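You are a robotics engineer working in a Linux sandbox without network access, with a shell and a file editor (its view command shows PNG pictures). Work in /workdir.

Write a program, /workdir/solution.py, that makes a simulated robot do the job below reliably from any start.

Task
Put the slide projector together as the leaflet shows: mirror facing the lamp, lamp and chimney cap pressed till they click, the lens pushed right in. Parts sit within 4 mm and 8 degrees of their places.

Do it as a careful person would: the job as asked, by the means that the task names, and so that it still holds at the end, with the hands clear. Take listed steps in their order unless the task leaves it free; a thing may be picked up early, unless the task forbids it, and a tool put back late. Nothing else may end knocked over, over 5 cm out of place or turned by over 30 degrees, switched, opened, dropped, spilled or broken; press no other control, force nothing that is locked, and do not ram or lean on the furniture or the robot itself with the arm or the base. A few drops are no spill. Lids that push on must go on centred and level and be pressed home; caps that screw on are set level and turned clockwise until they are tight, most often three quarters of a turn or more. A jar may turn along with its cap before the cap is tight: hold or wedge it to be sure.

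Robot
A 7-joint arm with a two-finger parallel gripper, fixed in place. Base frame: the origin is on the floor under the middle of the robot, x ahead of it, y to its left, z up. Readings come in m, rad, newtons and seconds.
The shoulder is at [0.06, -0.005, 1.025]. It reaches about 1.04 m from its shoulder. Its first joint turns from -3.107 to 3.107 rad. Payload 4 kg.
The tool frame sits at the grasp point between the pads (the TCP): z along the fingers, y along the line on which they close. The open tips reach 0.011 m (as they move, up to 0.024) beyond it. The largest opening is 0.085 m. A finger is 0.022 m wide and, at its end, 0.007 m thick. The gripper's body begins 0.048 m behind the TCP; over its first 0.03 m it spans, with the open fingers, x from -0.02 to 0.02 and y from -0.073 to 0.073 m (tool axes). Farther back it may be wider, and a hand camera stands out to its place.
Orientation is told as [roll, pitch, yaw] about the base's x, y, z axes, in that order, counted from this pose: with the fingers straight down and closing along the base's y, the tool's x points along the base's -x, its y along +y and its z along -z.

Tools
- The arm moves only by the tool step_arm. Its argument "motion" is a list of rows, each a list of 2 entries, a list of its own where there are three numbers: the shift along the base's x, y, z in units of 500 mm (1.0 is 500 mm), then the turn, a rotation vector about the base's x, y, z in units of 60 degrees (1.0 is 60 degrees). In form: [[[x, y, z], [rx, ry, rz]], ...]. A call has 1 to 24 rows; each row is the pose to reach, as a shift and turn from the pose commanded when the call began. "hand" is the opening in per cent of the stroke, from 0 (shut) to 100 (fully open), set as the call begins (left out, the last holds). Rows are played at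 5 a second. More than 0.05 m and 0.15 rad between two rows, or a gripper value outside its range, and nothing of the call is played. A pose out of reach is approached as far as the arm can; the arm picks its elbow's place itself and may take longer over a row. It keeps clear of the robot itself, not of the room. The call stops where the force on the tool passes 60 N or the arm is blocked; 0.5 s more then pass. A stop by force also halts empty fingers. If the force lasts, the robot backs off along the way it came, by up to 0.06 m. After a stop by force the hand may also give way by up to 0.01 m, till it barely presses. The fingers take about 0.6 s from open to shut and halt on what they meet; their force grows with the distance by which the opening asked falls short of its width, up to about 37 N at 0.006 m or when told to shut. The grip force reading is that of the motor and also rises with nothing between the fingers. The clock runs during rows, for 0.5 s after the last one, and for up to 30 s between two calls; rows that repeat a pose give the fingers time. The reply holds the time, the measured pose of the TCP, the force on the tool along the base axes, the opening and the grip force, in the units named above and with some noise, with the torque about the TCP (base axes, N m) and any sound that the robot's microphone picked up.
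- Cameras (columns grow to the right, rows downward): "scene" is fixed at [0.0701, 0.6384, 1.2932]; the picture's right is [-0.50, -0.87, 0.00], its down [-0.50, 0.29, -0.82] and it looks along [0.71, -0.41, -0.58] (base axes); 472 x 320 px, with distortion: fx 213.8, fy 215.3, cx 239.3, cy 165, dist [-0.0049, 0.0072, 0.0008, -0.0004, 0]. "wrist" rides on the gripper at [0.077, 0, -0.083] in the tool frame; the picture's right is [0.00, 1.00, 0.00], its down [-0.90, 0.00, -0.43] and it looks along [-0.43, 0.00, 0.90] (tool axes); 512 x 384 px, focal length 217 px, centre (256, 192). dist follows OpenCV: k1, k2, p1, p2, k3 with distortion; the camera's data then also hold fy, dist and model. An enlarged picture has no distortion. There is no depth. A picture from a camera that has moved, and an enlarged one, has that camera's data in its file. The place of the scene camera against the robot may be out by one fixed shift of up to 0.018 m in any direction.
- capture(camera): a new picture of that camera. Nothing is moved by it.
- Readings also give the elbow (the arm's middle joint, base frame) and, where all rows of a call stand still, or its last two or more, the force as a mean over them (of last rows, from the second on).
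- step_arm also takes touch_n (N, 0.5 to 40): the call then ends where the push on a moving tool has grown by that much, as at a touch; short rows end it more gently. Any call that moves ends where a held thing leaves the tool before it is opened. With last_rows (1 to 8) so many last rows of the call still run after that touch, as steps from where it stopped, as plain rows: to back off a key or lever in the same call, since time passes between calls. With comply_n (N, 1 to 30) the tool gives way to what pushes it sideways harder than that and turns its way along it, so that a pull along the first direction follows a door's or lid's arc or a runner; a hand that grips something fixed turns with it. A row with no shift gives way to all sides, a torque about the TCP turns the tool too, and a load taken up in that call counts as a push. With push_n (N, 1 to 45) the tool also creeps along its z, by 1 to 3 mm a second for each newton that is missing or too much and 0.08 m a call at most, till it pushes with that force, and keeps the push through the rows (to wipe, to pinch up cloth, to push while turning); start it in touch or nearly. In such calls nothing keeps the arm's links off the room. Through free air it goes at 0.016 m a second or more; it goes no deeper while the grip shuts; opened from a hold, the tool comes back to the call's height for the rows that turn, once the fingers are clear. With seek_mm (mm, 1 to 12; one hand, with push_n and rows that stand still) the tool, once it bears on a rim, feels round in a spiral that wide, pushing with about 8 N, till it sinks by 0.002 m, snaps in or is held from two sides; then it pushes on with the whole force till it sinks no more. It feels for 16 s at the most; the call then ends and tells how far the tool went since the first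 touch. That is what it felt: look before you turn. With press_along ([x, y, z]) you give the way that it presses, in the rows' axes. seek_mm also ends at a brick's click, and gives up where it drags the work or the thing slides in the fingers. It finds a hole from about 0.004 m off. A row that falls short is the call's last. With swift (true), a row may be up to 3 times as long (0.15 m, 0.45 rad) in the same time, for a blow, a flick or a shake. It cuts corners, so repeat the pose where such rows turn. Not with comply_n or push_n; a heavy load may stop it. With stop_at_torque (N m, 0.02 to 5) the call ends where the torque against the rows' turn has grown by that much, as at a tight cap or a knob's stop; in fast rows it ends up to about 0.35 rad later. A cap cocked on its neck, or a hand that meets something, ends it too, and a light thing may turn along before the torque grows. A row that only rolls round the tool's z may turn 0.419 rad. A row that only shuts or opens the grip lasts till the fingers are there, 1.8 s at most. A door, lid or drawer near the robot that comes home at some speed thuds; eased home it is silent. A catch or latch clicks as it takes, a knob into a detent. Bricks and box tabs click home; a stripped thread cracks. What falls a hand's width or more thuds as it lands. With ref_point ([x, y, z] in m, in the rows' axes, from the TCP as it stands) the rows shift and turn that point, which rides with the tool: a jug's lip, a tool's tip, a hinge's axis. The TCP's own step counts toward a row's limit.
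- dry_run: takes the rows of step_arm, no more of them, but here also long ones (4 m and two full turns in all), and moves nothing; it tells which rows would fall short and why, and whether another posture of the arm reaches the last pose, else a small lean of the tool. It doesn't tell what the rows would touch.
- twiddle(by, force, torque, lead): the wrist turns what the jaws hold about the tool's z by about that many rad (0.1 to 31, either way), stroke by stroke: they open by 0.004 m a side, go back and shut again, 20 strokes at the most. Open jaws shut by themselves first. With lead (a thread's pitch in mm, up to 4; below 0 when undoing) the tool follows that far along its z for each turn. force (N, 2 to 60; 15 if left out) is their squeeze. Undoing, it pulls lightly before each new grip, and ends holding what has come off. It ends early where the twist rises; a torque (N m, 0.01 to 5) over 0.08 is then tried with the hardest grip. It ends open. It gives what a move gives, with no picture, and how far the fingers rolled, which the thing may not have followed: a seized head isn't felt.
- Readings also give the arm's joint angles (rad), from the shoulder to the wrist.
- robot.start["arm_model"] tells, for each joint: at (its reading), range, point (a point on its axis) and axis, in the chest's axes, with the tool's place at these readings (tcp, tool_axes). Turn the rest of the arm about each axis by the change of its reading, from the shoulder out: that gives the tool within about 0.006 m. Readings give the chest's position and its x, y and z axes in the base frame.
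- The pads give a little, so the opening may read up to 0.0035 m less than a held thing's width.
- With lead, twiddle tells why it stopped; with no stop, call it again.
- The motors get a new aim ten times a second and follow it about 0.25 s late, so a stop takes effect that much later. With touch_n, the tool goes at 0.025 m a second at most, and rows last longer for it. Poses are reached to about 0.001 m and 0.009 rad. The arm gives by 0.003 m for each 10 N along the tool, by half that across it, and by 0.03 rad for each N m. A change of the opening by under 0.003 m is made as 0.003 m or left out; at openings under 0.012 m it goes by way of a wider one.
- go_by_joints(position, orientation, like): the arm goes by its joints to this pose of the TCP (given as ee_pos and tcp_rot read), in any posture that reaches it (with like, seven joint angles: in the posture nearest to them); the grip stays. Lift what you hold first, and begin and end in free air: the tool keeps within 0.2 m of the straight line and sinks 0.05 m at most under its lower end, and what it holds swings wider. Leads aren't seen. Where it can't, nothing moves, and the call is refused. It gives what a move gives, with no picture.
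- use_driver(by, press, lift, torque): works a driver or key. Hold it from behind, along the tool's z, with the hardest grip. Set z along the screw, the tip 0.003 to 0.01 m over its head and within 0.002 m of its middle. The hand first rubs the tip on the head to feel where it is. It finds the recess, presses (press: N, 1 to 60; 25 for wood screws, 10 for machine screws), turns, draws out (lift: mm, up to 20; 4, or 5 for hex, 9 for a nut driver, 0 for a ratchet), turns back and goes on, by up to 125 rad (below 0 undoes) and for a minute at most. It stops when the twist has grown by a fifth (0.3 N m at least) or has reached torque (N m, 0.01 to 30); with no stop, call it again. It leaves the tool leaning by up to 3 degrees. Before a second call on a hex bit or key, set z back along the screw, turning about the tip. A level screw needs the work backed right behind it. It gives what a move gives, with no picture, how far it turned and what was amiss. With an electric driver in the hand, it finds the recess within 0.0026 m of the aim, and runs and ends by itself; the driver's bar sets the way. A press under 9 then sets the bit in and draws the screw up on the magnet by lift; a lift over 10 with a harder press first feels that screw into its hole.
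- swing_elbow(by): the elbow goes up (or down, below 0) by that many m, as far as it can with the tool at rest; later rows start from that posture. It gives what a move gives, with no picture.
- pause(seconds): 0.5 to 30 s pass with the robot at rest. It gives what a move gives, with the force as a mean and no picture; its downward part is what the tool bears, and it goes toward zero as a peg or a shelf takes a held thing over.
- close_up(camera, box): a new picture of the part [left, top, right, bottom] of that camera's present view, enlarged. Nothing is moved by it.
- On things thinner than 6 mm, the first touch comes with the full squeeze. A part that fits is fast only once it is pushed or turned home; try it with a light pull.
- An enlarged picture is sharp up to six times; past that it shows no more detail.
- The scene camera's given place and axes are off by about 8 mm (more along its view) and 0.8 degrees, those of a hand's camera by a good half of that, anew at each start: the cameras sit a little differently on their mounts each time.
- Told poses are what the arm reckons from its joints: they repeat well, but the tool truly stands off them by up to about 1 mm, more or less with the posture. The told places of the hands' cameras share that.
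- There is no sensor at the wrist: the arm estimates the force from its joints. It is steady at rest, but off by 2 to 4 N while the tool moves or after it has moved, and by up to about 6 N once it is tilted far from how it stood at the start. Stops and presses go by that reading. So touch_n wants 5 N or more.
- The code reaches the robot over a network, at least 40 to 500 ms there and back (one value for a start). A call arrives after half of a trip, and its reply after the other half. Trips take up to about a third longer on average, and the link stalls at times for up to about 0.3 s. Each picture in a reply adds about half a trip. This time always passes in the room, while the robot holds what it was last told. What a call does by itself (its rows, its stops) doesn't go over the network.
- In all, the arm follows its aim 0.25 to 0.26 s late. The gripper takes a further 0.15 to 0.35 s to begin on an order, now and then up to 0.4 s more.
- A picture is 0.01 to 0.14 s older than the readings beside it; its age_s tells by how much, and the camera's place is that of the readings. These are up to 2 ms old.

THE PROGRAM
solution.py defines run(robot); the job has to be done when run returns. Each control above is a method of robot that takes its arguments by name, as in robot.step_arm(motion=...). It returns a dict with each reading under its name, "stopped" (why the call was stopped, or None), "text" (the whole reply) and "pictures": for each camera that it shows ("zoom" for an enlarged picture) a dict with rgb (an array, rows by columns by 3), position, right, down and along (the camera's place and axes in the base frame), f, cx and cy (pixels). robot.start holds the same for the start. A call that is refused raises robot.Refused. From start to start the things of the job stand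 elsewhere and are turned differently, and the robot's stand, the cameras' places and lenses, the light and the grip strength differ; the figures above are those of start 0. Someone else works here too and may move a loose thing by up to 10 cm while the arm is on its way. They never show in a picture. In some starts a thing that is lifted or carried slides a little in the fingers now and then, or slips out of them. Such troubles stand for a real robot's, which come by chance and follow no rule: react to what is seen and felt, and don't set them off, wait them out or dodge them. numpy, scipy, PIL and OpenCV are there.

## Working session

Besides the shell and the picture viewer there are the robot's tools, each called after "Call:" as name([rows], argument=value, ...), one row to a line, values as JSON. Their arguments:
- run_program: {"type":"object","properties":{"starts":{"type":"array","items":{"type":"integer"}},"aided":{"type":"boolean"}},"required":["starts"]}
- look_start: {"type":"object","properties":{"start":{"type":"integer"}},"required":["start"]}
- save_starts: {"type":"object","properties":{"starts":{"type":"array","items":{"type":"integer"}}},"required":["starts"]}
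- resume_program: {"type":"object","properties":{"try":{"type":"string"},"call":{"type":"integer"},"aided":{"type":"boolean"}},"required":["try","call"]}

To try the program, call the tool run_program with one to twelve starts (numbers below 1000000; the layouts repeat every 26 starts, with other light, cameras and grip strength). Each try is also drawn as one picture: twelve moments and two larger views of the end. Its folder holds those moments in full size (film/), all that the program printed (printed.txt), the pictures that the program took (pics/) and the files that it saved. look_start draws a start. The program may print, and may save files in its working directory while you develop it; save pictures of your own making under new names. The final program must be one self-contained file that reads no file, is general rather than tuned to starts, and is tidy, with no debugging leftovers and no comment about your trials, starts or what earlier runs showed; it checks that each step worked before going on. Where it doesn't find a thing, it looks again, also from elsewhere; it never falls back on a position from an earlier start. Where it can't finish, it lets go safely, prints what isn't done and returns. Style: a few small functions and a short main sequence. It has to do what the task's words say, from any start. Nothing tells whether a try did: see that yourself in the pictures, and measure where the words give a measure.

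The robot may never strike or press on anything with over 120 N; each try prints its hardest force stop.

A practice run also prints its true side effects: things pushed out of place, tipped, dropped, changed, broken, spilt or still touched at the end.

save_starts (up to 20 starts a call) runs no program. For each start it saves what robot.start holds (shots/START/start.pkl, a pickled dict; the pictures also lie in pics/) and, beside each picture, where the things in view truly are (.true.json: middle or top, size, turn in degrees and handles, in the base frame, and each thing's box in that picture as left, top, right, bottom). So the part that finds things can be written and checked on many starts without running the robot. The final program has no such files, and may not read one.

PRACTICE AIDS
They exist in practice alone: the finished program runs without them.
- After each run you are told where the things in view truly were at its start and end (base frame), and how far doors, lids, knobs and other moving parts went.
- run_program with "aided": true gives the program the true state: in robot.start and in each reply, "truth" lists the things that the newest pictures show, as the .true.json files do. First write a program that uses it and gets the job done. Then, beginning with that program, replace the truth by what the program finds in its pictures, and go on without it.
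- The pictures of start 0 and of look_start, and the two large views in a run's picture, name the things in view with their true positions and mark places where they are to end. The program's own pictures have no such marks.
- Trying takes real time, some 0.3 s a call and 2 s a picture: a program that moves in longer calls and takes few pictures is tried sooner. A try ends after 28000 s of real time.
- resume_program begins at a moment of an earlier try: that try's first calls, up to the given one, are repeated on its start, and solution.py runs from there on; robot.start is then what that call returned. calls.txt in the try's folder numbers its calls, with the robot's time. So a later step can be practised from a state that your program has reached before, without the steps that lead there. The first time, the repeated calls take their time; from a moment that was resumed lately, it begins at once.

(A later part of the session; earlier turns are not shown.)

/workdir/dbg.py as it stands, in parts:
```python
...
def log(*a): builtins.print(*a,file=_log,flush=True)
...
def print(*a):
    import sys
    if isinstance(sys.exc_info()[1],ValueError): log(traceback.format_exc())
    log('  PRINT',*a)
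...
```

```bash
cd /workdir; awk '/== rear cond/{f=1} /== front cond/{f=0} f' runs/033_start52/log.txt | grep -v "fit \|seen \| pic$\|find " | cut -c1-330 | head -40; echo; awk '/== lens/{f=1} f' runs/033_start52/log.txt | grep -v "fit \|seen base\|seen slide b\|seen optics\| pic$\|find " | sed 's/J \[[^]]*\]//' | cut -c1-230 | head -70
```

```text
== rear condenser  (310s real)
   plan rear condenser True (49.3, 0.0, array([-0.3,  0. , -1. ]), 'base', np.float64(0.51)) 0.0s
   pick
  #61 164.4s 18 [605.6 337.1 868.3] [  -5.   10. -119.] F [ 0.3 -1.6  0.4] w 63.6 J [ 0.1  1.5 -1.9  1.1 -1.6 -1.7  3.1] out of reach, approached as far as the arm can: row 13 (row 13: joint 7 at its end (1 is at the shoulder); short by 0.023 m and 0.122 rad)
  !! TROUBLE a pose was out of reach
  PRINT Trouble: a pose was out of reach
   recover
  #62 165.5s 3 [606.  335.  888.9] [  -5.   10. -120.] F [ 0.3 -0.6  1.2] w 63.6 J [ 0.1  1.5 -1.9  1.1 -1.6 -1.7  3.1] out of reach, approached as far as the arm can: row 2 (row 2: joint 7 at its end (1 is at the shoulder); short by 0.023 m and 0.017 rad)
  !! TROUBLE a pose was out of reach
  PRINT Trouble: a pose was out of reach
   recover
  #63 166.6s 2 [605.6 334.6 902.8] [  -6.    9. -120.] F [ 1.7 -1.8  0. ] w 63.6 J [ 0.1  1.5 -2.   1.  -1.5 -1.8  3.1] out of reach, approached as far as the arm can: row 1 (row 1: joint 7 at its end (1 is at the shoulder); short by 0.009 m and 0.0 rad)
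  !! TROUBLE a pose was out of reach
  PRINT Trouble: a pose was out of reach
   recover
  #64 167.8s 2 [606.6 333.6 913.1] [  -6.   10. -120.] F [ 0.9 -1.3 -0.4] w 63.6 J [ 0.1  1.4 -2.   1.  -1.5 -1.8  3.1]
  #65 170.1s 8 [ 443.2  234.8 1075.2] [   0.   -0. -119.] F [ 0.8 -0.9  0. ] w 63.9 J [-0.1  1.  -1.8  1.3 -2.1 -1.9  2.8]
   survey
  #66 171.7s 2 hand=100.0 [ 443.2  235.1 1074.2] [   0.   -0. -119.] F [ 1.4 -2.6  0.9] w 85.2 J [-0.1  1.  -1.8  1.3 -2.1 -1.9  2.8]
  #67 183.7s go_by_joints [ 500.2 -232.9 1117.9] [  0.  20. 152.] F [0.4 0.3 0.3] w 85.2 J [-0.5  0.2 -0.   1.5  0.   1.1  0. ]
  #68 184.9s 2 [ 500.2 -232.9 1117.9] [ -0.  20. 152.] F [ 1.5 -0.1 -0.1] w 85.2 J [-0.5  0.2 -0.   1.5 -0.   1.1 -0. ]
  #70 187.0s 5 [ 608.  -173.5 1154.5] [  0.  32. 162.] F [ 1.2 -0.1  0.5] w 85.2 J [-0.4  0.2 -0.1  1.4  0.   1.  -0. ]
  #72 190.1s 10 [ 605.6  183.9 1149.9] [   0.   32. -162.] F [ 1.1 -1.2 -0.7] w 85.2 J [ 0.1  0.3 -0.3  1.4  0.1  1.  -0.1]
  #74 192.3s 5 [ 474.8  230.3 1111.6] [  -0.   20. -151.] F [ 0.9 -1.2 -0.3] w 85.2 J [ 0.2  0.2 -0.4  1.5  0.1  1.1 -0.1]
   /survey 
   /recover 
== rear condenser  (341s real)
   plan rear condenser True (49.3, 0.0, array([-0.3,  0. , -1. ]), 'base', np.float64(0.65)) 0.0s
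   pick
  #76 200.5s 11 [624.5 426.1 862. ] [  0.  15. -90.] F [ 0.4 -2.7  0.8] w 85.2 J [ 0.4  1.1 -0.6  0.8  0.3  1.2  0.8]
  #77 202.2s swing_elbow by=0.2 [624.9 426.5 863.3] [  0.  15. -90.] F [ 0.  -2.   0.3] w 85.2 J [ 0.4  1.  -0.3  0.8  0.1  1.2  1. ] out of reach, approached as far as the arm can: row 1
  #79 205.2s 2 hand=74.2 [624.9 426.4 863.1] [  0.  15. -90.] F [-0.1 -2.1  0.2] w 63.2 J [ 0.4  1.  -0.3  0.8  0.1  1.2  1. ]
  #80 207.1s 2 touch_n=14 [623.9 426.  839.5] [  0.  15. -90.] F [ 1.9 -1.5  1.8] w 63.2 J [ 0.4  1.1 -0.3  0.8  0.1  1.1  1. ]
  #82 210.3s 3 touch_n=10 [623.8 425.9 809.8] [  0.  15. -90.] F [ 0.4 -2.   1. ] w 63.2 J [ 0.4  1.1 -0.3  0.9  0.1  1.1  1. ]
  #83 212.3s 2 hand=0.0 [623.9 426.  810.2] [  0.  15. -90.] F [ 0.5 -2.   1.1] w 50.0 J [ 0.4  1.1 -0.3  0.9  0.1  1.1  1. ]
  #84 214.1s 5 [623.8 426.4 834.1] [  0.  15. -90.] F [ 0.2 -0.7 -1.7] w 50.0 J [ 0.4  1.1 -0.3  0.8  0.1  1.1  1. ]
   /pick 
   put
  #85 218.4s 17 [619.5  71.  916.4] [ -0.  15. -18.] F [ 0.3 -2.  -0.2] w 50.0 J [-0.1  1.  -0.6  0.9  0.3  1.6  2.5]
  #86 220.1s swing_elbow by=0.2 [619.3  71.8 915.8] [ -0.  15. -18.] F [ 0.8 -1.7  0.1] w 50.0 J [ 0.   0.9 -0.2  0.9  0.   1.6  2.7] out of reach, approached as far as the arm can: row 1

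== lens  (912s real)
   plan lens True (39.5, 0.55, array([ 1. , -0. ,  0.3]), 'base', np.float64(0.69)) 0.3s
   pick
  #253 616.4s 13 [ 631.4 -141.6  893.4] [  8.   0. 156.] F [ 2.6 -0.2  0.8] w 16.8 
  #254 619.8s 13 [ 579.3 -258.6  915.7] [-0. 15. 68.] F [ 0.9 -0.1  0.4] w 16.8 
  #255 622.2s swing_elbow by=0.2 [ 579.5 -258.6  915.8] [-0. 15. 68.] F [ 1.1 -1.3 -0.8] w 16.8  out of reach, approached as far as the arm can: row 1
    seen lens err [-0.6 -1.  -0.8] yaw 166.1 tilt 90.2/0 0.1s
  #257 624.9s 2 hand=62.7 [ 579.4 -258.5  915.6] [-0. 15. 68.] F [ 1.1 -1.3 -0.9] w 54.1 
  #258 629.5s 4 touch_n=14 [ 578.9 -259.8  824.2] [ 0. 15. 68.] F [ 0.4 -1.1  1.1] w 54.1 
    seen lens err [-0.3 -0.5 -0.5] yaw 11.6 tilt 89.4/0 0.1s
  #260 632.5s 3 touch_n=10 [ 579.2 -259.3  794.7] [-0. 16. 68.] F [ 1.9 -1.4  1.4] w 54.1 
  #261 634.2s 2 hand=0.0 [ 579.3 -259.4  794.9] [-0. 16. 68.] F [ 1.9 -1.1  1.6] w 39.6 
  #262 636.0s 5 [ 579.4 -259.5  819.1] [-0. 16. 68.] F [ 0.2 -0.4 -1.7] w 39.6 
   /pick 
   put
  #263 640.1s 16 [788.2  42.3 923.8] [ -0.  15. 162.] F [ 2.1 -1.1 -1.6] w 39.6 
    hold lens slid [-0.8  0.6  1.4] err [-0.4  0.1 -0.9] .8] yaw -1.1 tilt 88.3/7
  #265 643.5s 4 [824.9   7.3 924.4] [ -2.  19. 162.] F [ 2.2  0.1 -1.2] w 39.6 
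  #266 649.1s 4 touch_n=14 [825.7   7.3 807.7] [ -0.  14. 162.] F [ 1.1 -0.1 -0.8] w 39.6 
    hold lens slid [-0.7  1.1  1.4] err [-0.5 -0.5 -0.9] .8] yaw 32.7 tilt 89.9/6
  #268 651.1s 2 touch_n=8 [819.7   8.  807.6] [ -0.  14. 162.] F [ 2.6  0.1 -0.5] w 39.6 
   insert
  #269 652.7s 3 touch_n=7 [814.7   9.9 807.8] [ -0.  14. 162.] F [ 1.5 -1.  -0.7] w 39.6  stopped in row 1: the force on the tool changed by as much as was asked; the commanded pose now lies on the row's line, as far along as the 
  #270 661.5s 2 push_n=10 seek_mm=4 [804.4  10.8 815.3] [ -1.  14. 161.] F [ 2.5 -0.9 -0.2] w 39.6  the tool went since the first touch: [-0.0094, 0.0012, 0.0055] stopped in row 2: it sank and bears again, or is held from two side
  #271 663.3s 5 [829.1   2.7 814.9] [ -1.  14. 161.] F [ 1.7 -0.5 -1.4] w 39.6 
  !! TROUBLE the lens does not go in
  PRINT Trouble: the lens does not go in
   recover
  #272 664.5s 2 hand=0.0 [829.2   2.6 815.2] [ -1.  14. 161.] F [ 1.9 -0.5 -1.3] w 39.6 
  #273 666.2s 5 [829.7   2.8 965.9] [ -2.  19. 161.] F [ 2.1 -0.4 -0.9] w 39.6 
  #274 669.0s 10 [ 509.8    1.8 1075. ] [ -0.  -0. 161.] F [ 1.1 -1.1 -0.5] w 39.6 
   survey
  #275 671.1s go_by_joints [ 482.2 -246.9 1125.8] [  0.  20. 150.] F [ 2.6  1.2 -1.6] w 39.6 
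  #276 672.2s 2 [ 482.5 -247.1 1125.6] [  0.  20. 149.] F [ 2.1  1.4 -0.3] w 39.6 
  #278 674.3s 5 [ 620.3 -172.4 1138.3] [  0.  32. 162.] F [ 2.   1.  -1.4] w 39.6 
  #280 677.4s 10 [ 619.8  174.2 1138.8] [  -0.   32. -163.] F [ 1.6 -1.3 -1.5] w 39.6 
  #282 679.6s 5 [ 481.7  248.5 1125.9] [   0.   20. -150.] F [ 2.6 -1.2 -0.4] w 39.6 
   /survey 
   /recover 
== lens  (987s real)
   plan lens True (39.6, 0, array([1. , 0. , 0.2]), 'base', np.float64(0.06)) 0.0s
   put
  #284 686.2s 12 [791.1  42.5 923.4] [ -1.  19. 162.] F [ 2.   0.5 -0.6] w 39.6 
    hold lens slid [ 0.9 -0.   3.5] err [-3.6 -0.1 -1. ] 2] yaw 11.0 tilt 83.4/15
  #286 689.4s 4 [828.    6.2 927. ] [ -2.  17. 162.] F [ 0.9  0.3 -0.6] w 39.6 
  #287 695.0s 4 touch_n=14 [828.7   5.8 810. ] [ -0.  12. 162.] F [ 1.4 -0.1  0. ] w 39.6 
    hold lens slid [0.4 0.1 3. ] err [-0.  -0.2  0.3] .3] yaw 0.6 tilt 82.5/12
  #289 697.5s 2 touch_n=8 [820.5   8.8 805.3] [ -0.   6. 163.] F [ 1.7 -0.7 -0.5] w 39.6 
   insert
  #290 699.0s 3 touch_n=7 [817.   10.5 807.9] [ -0.   6. 162.] F [ 0.9 -1.  -1.2] w 39.6  stopped in row 1: the force on the tool changed by as much as was asked; the commanded pose now lies on the row's line, as far along as the 
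  #291 709.9s 2 push_n=10 seek_mm=4 [780.6  19.6 808.1] [ -1.   5. 162.] F [ 2.1 -0.9 -1. ] w 39.3  the tool went since the first touch: [-0.0354, 0.01, 0.0002] stopped in row 2: it sank and bears again, or is held from two sides;
  #292 711.0s 2 touch_n=10 [780.5  19.1 808.2] [ -1.   5. 162.] F [10.3 -1.4 -3.8] w 39.3 
   /insert [2.5 0.5 0.9]
  #293 713.0s 2 hand=62.5 [780.4  19.3 808.7] [ -1.   5. 162.] F [ 0.3  0.1 -0.8] w 53.2 
  #294 714.8s 5 [777.7  19.4 848.5] [ -1.   6. 162.] F [ 1.2 -0.7 -0.3] w 53.2 
   /put 
   inspect
    seen lens err [-0.3 -0.4 -1.4] yaw 11.2 tilt 89.0/11 0.6s
   /inspect 
  INSTALLED lens [1.6 1.7 1. ] False
   look_over
  #296 719.8s 12 [616.9  61.9 915.7] [-10.   1. 106.] F [ 1.3 -0.2 -0.1] w 53.2 
  #298 723.4s 11 [617.6  62.  910.8] [   0.   10. -174.] F [ 1.9 -0.5  1.5] w 53.2 
  #300 726.9s 11 [618.   62.  915.9] [ 10.   2. -94.] F [ 1.9 -1.6 -1.3] w 53.2 
    seen lamp err [-0.6  0.1 -0.5] yaw 139.3 tilt 0.3/0 0.0s
    seen mirror err [-0.6  0.  -2.2] yaw 0.4 tilt 0.5/0 0.0s
    seen rear condenser err [-0.1  0.2 -1.9] yaw 0.2 tilt 0.3/0 0.0s
    seen front condenser err [-0.6  0.2 -2. ] yaw 0.5 tilt 0.1/0 0.0s
    seen heat filter err [-0.2  0.1 -1.9] yaw 0.1 tilt 0.8/1 0.0s
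    seen hood err [ 0.7 -0.5 -1.1] yaw 0.4 tilt 0.3/0 0.7s
```

```bash
cd /workdir; awk '/== lamp/{f=1} /== rear cond/{f=0} f' runs/033_start52/log.txt | grep -v "fit \|seen \| pic$\|find " | sed 's/F \[[^]]*\]//' | cut -c1-170 | head -70; cat > jp.py <<'E'
import sys,glob,re,numpy as np
for d in sorted(sum([glob.glob(f'runs/{r}_start*') for r in sys.argv[1:]],[])):
    J=[np.array(m.split(),float) for m in re.findall(r'J \[([^]]*)\]',open(d+'/log.txt').read())]
    J=np.array(J); print(d[5:],'j3',J[:,2].min(),J[:,2].max(),'j6min',J[:,5].min(),'j2max',J[:,1].max(),'j7',abs(J[:,6]).max(), 'n',(abs(J[:,2])>1).sum())
E
python3 jp.py 031 032 033
```

```text
== lamp  (171s real)
   plan lamp True (25, 0.25, array([ 0.7, -0. , -0.7]), 'base', np.float64(2.97)) 0.2s
   pick
  #18 61.6s 15 [558.4 166.2 883.3] [-25.   5. 167.]  w 85.2 J [-0.3  0.6 -0.6  1.8 -0.1  0.6 -0.3]
  #19 65.3s 15 [501.1 264.4 865.7] [  0. -45.  76.]  w 85.2 J [-0.4  0.8 -0.7  2.  -1.   0.3 -1. ]
  #20 67.5s swing_elbow by=0.2 [500.1 265.2 865.5] [  0. -45.  76.]  w 85.2 J [ 0.   0.6 -0.2  2.  -1.4  0.6 -0.7] out of reach, approached as far as the arm can: row 1
  #22 72.8s 2 hand=45.7 [500.5 264.8 865.3] [  0. -45.  76.]  w 39.3 J [ 0.   0.6 -0.2  2.  -1.4  0.6 -0.7]
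  #23 76.5s 3 touch_n=14 [500.6 263.9 795.8] [  0. -45.  78.]  w 39.3 J [-0.   0.8 -0.2  2.  -1.5  0.6 -0.4]
  #25 80.1s 3 touch_n=10 [500.3 263.1 765.7] [  0. -45.  77.]  w 39.3 J [-0.   0.9 -0.2  2.  -1.6  0.6 -0.3]
  #26 81.7s 2 hand=0.0 [500.3 263.1 765.9] [  0. -45.  77.]  w 24.8 J [-0.   0.9 -0.2  2.  -1.7  0.6 -0.3]
  #27 83.4s 5 [500.  263.1 789.8] [  0. -45.  77.]  w 24.8 J [-0.   0.8 -0.2  2.  -1.6  0.6 -0.4]
   /pick 
   put
  #28 87.3s 14 [472.1 161.4 912.3] [  0.  -0. 116.]  w 24.8 J [ 0.7  0.5  0.4  1.7 -0.2  1.  -1.3]
  #29 90.9s 14 [569.1  87.7 910.9] [  0.  45. 163.]  w 24.8 J [ 1.2  0.6  1.   2.2  0.4 -0.1 -1.1]
  #30 95.7s swing_elbow by=0.2 [569.3  88.  911. ] [ -0.  45. 162.]  w 24.8 J [ 0.8  0.5  0.5  2.2 -1.3 -0.3  0.6] out of reach, approached as far as the arm can: row 1
    hold lamp slid [-0.6  1.   0.5] err [ 0.8 -0.6 -0. ] .6] yaw 138.3 tilt 0.6/0
  #32 102.2s 3 touch_n=14 [568.4  88.7 833.7] [ -0.  44. 163.]  w 24.8 J [ 0.5  0.7  0.1  2.2 -1.  -0.5  0.3]
    hold lamp slid [-0.5  1.  -0.1] err [ 0.8 -0.6  0.3] .3] yaw 138.4 tilt 0.2/1
  #34 104.8s 2 touch_n=8 [569.1  89.1 828.6] [ -0.  45. 163.]  w 24.8 J [ 0.5  0.7  0.1  2.2 -1.  -0.6  0.2]
   insert
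  #35 106.5s 2 touch_n=7 [569.3  88.2 811.9] [ -0.  45. 163.]  w 24.8 J [ 0.5  0.7  0.1  2.2 -0.9 -0.6  0.2] stopped in row 2: the force on the tool changed by as much as
  #36 108.9s 8 push_n=10 [569.3  88.  811.7] [ -0.  45. 162.]  w 24.8 J [ 0.5  0.7  0.1  2.2 -0.9 -0.6  0.2]
  #37 111.2s 8 push_n=20 [569.9  87.6 811.3] [ -0.  45. 162.]  w 24.8 J [ 0.5  0.7  0.1  2.2 -0.9 -0.6  0.1]
  #38 113.6s 8 push_n=30 [569.3  87.6 810.4] [ -0.  46. 162.]  w 24.8 J [ 0.5  0.7  0.1  2.2 -0.9 -0.7  0.1] heard: snap
  #39 115.3s 5 push_n=6 [569.5  87.6 810.6] [ -0.  45. 162.]  w 24.8 J [ 0.5  0.7  0.1  2.2 -0.9 -0.6  0.1]
   /insert [1.3 1.  0.6]
  #40 117.3s 2 hand=45.5 [569.8  87.4 810.5] [ -0.  45. 162.]  w 38.4 J [ 0.5  0.7  0.1  2.2 -0.9 -0.6  0.1]
  #41 119.1s 5 [569.   88.  847.9] [ -0.  45. 162.]  w 38.4 J [ 0.6  0.6  0.1  2.2 -1.  -0.5  0.3]
   /put 
   inspect
   /inspect 
  INSTALLED lamp [  2.5 -15.4   0.8] True
== mirror  (260s real)
   plan mirror True (49.3, 0.0, array([ 0.,  0., -1.]), 'base', np.float64(0.16)) 0.2s
   pick
  #43 125.7s 18 [624.3 391.6 871.8] [ 0. -1. 90.]  w 38.4 J [ 0.5  1.1 -0.5  0.6 -2.7 -1.5  0.8]
  #45 129.1s 2 hand=74.2 [624.3 391.5 871.8] [ 0. -1. 90.]  w 63.6 J [ 0.5  1.1 -0.5  0.6 -2.7 -1.5  0.8]
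  #46 131.4s 2 touch_n=14 [624.8 391.4 839.2] [ 0. -0. 90.]  w 63.6 J [ 0.5  1.2 -0.5  0.6 -2.7 -1.4  0.8]
  #48 134.5s 3 touch_n=10 [624.7 391.1 809.1] [ 0. -0. 90.]  w 63.6 J [ 0.5  1.2 -0.5  0.7 -2.7 -1.3  0.8]
  #49 136.6s 2 hand=0.0 [624.6 391.2 809.1] [ 0.  0. 90.]  w 50.0 J [ 0.5  1.2 -0.5  0.7 -2.7 -1.4  0.8]
  #50 138.3s 5 [624.9 391.1 834.3] [ 0.  0. 90.]  w 50.0 J [ 0.5  1.2 -0.5  0.6 -2.7 -1.4  0.8]
   /pick 
   put
  #51 142.1s 14 [550.1  94.8 916.3] [  0.   0. 163.]  w 50.0 J [-0.3  0.8 -1.   1.5 -2.5 -1.2  2.1]
  #52 144.3s swing_elbow by=0.2 [549.8  95.2 915.9] [  0.   0. 163.]  w 50.0 J [ 0.   0.6 -0.3  1.5 -2.9 -1.1  2.5] out of reach, approached as far as the arm can: row 1
    hold mirror slid [-0.   1.  -1.9] err [-0.4 -0.6  1.1] -1.1] yaw 0.2 tilt 0.5/0
  #54 150.4s 3 touch_n=14 [550.2  94.5 842.8] [  0.   1. 163.]  w 50.0 J [-0.1  0.7 -0.4  1.6 -2.8 -0.9  2.3]
    hold mirror slid [ 0.3  0.4 -1.5] err [-0.3 -0.   0.6] -0.6] yaw 0.5 tilt 0.8/1
  #56 153.2s 2 touch_n=8 [550.3  94.8 833.2] [  0.   0. 163.]  w 50.0 J [-0.1  0.7 -0.4  1.6 -2.8 -0.9  2.3]
   insert
  #57 155.0s 2 touch_n=7 [550.2  94.4 813.1] [  0.   0. 162.]  w 50.0 J [-0.1  0.8 -0.4  1.6 -2.7 -0.8  2.3]
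   /insert [0.8 0.2 0.4]
  #58 156.8s 2 hand=75.0 [550.1  94.4 813.1] [  0.   0. 163.]  w 63.6 J [-0.1  0.8 -0.4  1.6 -2.7 -0.8  2.3]
  #59 158.6s 5 [550.3  95.3 850.8] [  0.   0. 163.]  w 63.6 J [-0.1  0.7 -0.5  1.6 -2.7 -0.9  2.3]
   /put 
   inspect
   /inspect 
  INSTALLED mirror [ 0.5 -0.6  1. ] False
031_start1 j3 -1.0 1.2 j6min 0.4 j2max 1.5 j7 2.6 n 1
031_start10 j3 -1.4 1.0 j6min -0.2 j2max 1.3 j7 2.4 n 1
031_start11 j3 -1.0 0.9 j6min 0.7 j2max 1.2 j7 2.5 n 0
031_start14 j3 -0.8 1.0 j6min 0.3 j2max 1.3 j7 2.6 n 0
031_start15 j3 -0.8 0.6 j6min 0.5 j2max 1.1 j7 2.5 n 0
031_start18 j3 -1.0 0.9 j6min 0.3 j2max 1.3 j7 2.6 n 0
031_start20 j3 -0.8 1.1 j6min 0.6 j2max 1.1 j7 2.7 n 1
031_start21 j3 -1.5 0.8 j6min 0.6 j2max 1.7 j7 2.8 n 1
031_start22 j3 -0.9 0.9 j6min 0.6 j2max 1.3 j7 2.4 n 0
031_start6 j3 -1.4 1.0 j6min 0.5 j2max 1.6 j7 2.6 n 1
031_start7 j3 -0.8 0.9 j6min 0.6 j2max 1.2 j7 2.5 n 0
031_start8 j3 -0.7 0.7 j6min 0.8 j2max 1.6 j7 2.6 n 0
032_start26 j3 -0.8 1.0 j6min 0.3 j2max 1.3 j7 2.7 n 0
032_start28 j3 -1.6 0.6 j6min 0.5 j2max 1.7 j7 2.3 n 1
032_start30 j3 -1.1 0.6 j6min 0.5 j2max 1.3 j7 2.6 n 1
032_start35 j3 -1.1 0.7 j6min 0.0 j2max 1.3 j7 2.6 n 1
032_start38 j3 -0.7 0.7 j6min 0.7 j2max 1.3 j7 2.9 n 0
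032_start39 j3 -0.8 1.4 j6min 0.7 j2max 1.4 j7 2.4 n 1
032_start40 j3 -0.8 0.8 j6min 0.3 j2max 1.3 j7 2.6 n 0
032_start42 j3 -1.4 1.0 j6min 0.7 j2max 1.6 j7 2.6 n 1
032_start44 j3 -1.1 1.6 j6min 0.3 j2max 1.3 j7 2.7 n 2
032_start45 j3 -1.5 0.9 j6min 0.7 j2max 1.6 j7 2.6 n 1
032_start47 j3 -1.5 1.0 j6min 0.6 j2max 1.7 j7 2.8 n 2
032_start49 j3 -1.2 0.7 j6min -0.4 j2max 1.2 j7 2.4 n 1
033_start52 j3 -2.0 1.0 j6min -1.9 j2max 1.5 j7 3.1 n 6
033_start53 j3 -1.1 1.1 j6min 0.4 j2max 1.5 j7 2.4 n 7
033_start55 j3 -0.8 0.8 j6min 0.6 j2max 1.3 j7 2.5 n 0
033_start57 j3 -0.8 1.3 j6min 0.6 j2max 1.5 j7 2.6 n 1
033_start59 j3 -0.8 0.9 j6min 0.7 j2max 1.2 j7 2.7 n 0
033_start60 j3 -0.9 0.9 j6min 0.8 j2max 1.6 j7 2.7 n 0
033_start62 j3 -0.9 1.5 j6min 0.1 j2max 1.2 j7 2.5 n 1
033_start63 j3 -0.9 0.7 j6min 0.6 j2max 1.2 j7 2.4 n 0
033_start68 j3 -1.4 0.8 j6min 0.7 j2max 1.6 j7 2.6 n 1
033_start69 j3 -0.9 0.6 j6min -0.1 j2max 1.3 j7 2.5 n 0
033_start72 j3 -1.0 1.0 j6min 0.6 j2max 1.2 j7 2.7 n 0
033_start74 j3 -0.9 1.0 j6min 0.6 j2max 1.3 j7 2.6 n 0
```

```bash
cd /workdir; cat pt.py; cat drop.py; cat ed.py; cat lib.py | head -60
```

```text
# offline planning test over the 26 layouts
from lib import *
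def layout(s):
    T={}
    for k in (s,s+26):
        for c in ['scene','wrist']:
            f=f'shots/{k}/pics/000_{c}.true.json'
            if os.path.exists(f):
                for t in json.load(open(f))['things']: T[t['name']]=t
    sc=Scene(); P={t.name:t for t in sc.things}
    def on(n): t=T[n]; return pose((t['centre'][0]*1e3,t['centre'][1]*1e3,TABLE))@turned(Z,t['yaw'])
    P['base'].settle(on('projector base'),sc.table); P['hood'].settle(on('lamp hood'),sc.table); P['chimney cap'].settle(on('chimney cap'),sc.table)
    P['lamp'].settle(on('projector lamp')@turned(Z,LF)@resting(LAMP,LYING[0]),sc.table)
    P['optics block'].settle(on('lamp mirror')@pose(34*X),sc.table); P['slide block'].settle(on('projection lens')@pose(-66*X),sc.table)
    far=max(T['projector base']['centre'][0]*1e3+220,T['chimney cap']['centre'][0]*1e3+80)
    P['leaflet'].settle(on('projector leaflet')@turned(Z,90)@pose(-97*X) if 'projector leaflet' in T else pose((far,T['projector base']['centre'][1]*1e3,TABLE)),sc.table)
    sc.top=np.uint8((GRID[...,0]>430)&(GRID[...,0]<1100)&(abs(GRID[...,1])<600))
    return sc
class FakeArm:
    def __init__(s): s.pose=s.aim=pose((500,0,1000))@turned(Z,180)@DOWN; s.width=85
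LF=90
if __name__=='__main__':
  for s in [int(a) for a in sys.argv[1:]] or range(26):
    b=Builder.__new__(Builder); b.scene=sc=layout(s); b.arm=arm=FakeArm(); b.whim=0; o=f'{s:2d}'; t0=time.time()
    def go(T): route(arm.aim,T,b.load,sc.standing()); arm.pose=arm.aim=T
    for part in sc.parts:
      tag=''
      for rep in range(3):
        if part.holder is part.home.holder: break
        p=b.plan(part,True)
        if not p and part.shape is LENS:
            try: b.hold_on(sc.base,Grip((108,0,76),51.2,8,ACROSS)); tag+='D'
            except Trouble: tag+='D!'
            sc.base.settle(pose(-35*X)@sc.base.pose); p=b.plan(part,True)
        p=p or b.plan(part,False)
        if p:
            h,seat,_=p; A=part.pose@h.tool; G=seat.pose; out=seat.out
            tag+='%d/%d'%(np.degrees(np.arccos(min(1,-A[2,2])))+.5,np.degrees(np.arccos(min(1,-(G@h.tool)[2,2])))+.5)+('' if h.cost==0 else f'c{h.cost*100:.0f}')+('>' if seat.holder is not part.home.holder else 't' if part.twins!=ROUND and not np.allclose(seat.place,part.home.place) else '')
            try:
                arm.width=opening(A,h.width,sc.standing()); A30=pose(30*approach(A))@A; go(above(A30,b.load,sc.standing())); go(A30)
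                arm.width=h.width; arm.pose=A; part.holder,part.place=arm,inv(h.tool)
                arm.pose=arm.aim=raised(A,way_out(part.shape,part.pose,h,Z,sc.standing()))
                H=pose(out*way_out(part.shape,G,h,out,sc.standing()))@G@h.tool
                go(above(H,b.load,sc.standing())); go(H); arm.pose=arm.aim=raised(G@h.tool,35)
            except Trouble as e: tag+='!'+str(e)[9:16]
        else: tag='NONE'; seat=part.home
        part.holder,part.place=seat.holder,seat.place
      o+=f' {tag:8s}'
    print(o,round(time.time()-t0),flush=True)

# ======== practice: drop parts on purpose
_pick=Builder.pick; _dropped=set()
def _dpick(self,part,hold):
    _pick(self,part,hold); arm=self.arm
    if part.name in _dropped or D.rng.random()>0.8: return
    _dropped.add(part.name); up=D.rng.uniform(0,45); side=D.rng.choice([0,6,15,30])*circle(36)[D.rng.integers(36)]
    if up>8: arm.move(raised(arm.aim,up))
    arm.play(list(glide(arm.aim,pose(2*side+15*Z)@arm.aim,max(norm(side),8)*.7)),hand=float(min(100,(arm.width+12)/.853)))
    log(f'  DROP {part.name} up {up:.0f} side {norm(side):.0f}'); arm.move(raised(arm.aim,40)); raise Trouble('test drop')
Builder.pick=_dpick
def _run(robot):
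    b=Builder(robot); D.rng=np.random.default_rng(int(abs(b.arm.pose[:3,3].sum())*1000)+SEED); b.persist(b.get_bearings); bad=[]
    for part in list(b.scene.parts):
        if getattr(part.home.holder,'name','') in bad: continue
        try: b.persist(b.install,part)
        except Trouble:
            bad.append(part.name); log('  FAILED',part.name)
            if b.held: b.arm.grip(85)
            if part.holder is not b.scene.table: b.scene.parts.remove(part)
    builtins.print('failed',bad); b.rise()
SEED=0
ATTEMPTS=5
def sub(f,a,b):
    f=f if '.' in f else __import__('glob').glob(f'src/{f}_*.py')[0]
    s=open(f).read(); assert s.count(a)==1,(f,s.count(a),a); open(f,'w').write(s.replace(a,b))
def between(f,a,b,new):
    f=f if '.' in f else __import__('glob').glob(f'src/{f}_*.py')[0]
    s=open(f).read(); i=s.index(a); j=s.index(b,i+1) if b else len(s); open(f,'w').write(s[:i]+new+s[j:])
import os,time,sys,glob,pickle,json
os.environ['OMP_NUM_THREADS']=os.environ['OPENBLAS_NUM_THREADS']='1'
exec(compile(''.join(open(f).read() for f in sorted(glob.glob('/workdir/src/[a-h]_*.py'))),'/workdir/solution.py','exec'))
np.set_printoptions(precision=2,suppress=True,linewidth=180)
def rec(run):
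    d=pickle.load(open(sorted(glob.glob(f'/workdir/runs/{run}*/shots.pkl'),key=len)[0],'rb')); cam=Camera.__new__(Camera); vars(cam).update(d['camera']); return d['shots'],cam
def vw(cam,s):
    v=View(cam,s['pic']); return v.without(solids_of([(gripper(round(s['width'])),v.tool)]))
def draw(view,items,sc=1,col=(255,0,255),im=None):
    if im is None:
        im=np.uint8(np.clip(view.image*view.camera.table_rgb-8,0,255))[...,::-1].copy(); im=cv2.resize(im,None,fx=sc,fy=sc,interpolation=cv2.INTER_CUBIC)
    for k,(sh,T) in enumerate(items):
        P=visible_edges(view,sh,T,items[:k]+items[k+1:])[0]
        for u,v in view.project(P)*sc-0.5: cv2.circle(im,(int(u*16),int(v*16)),8,col,-1,cv2.LINE_AA,4)
    return im
```

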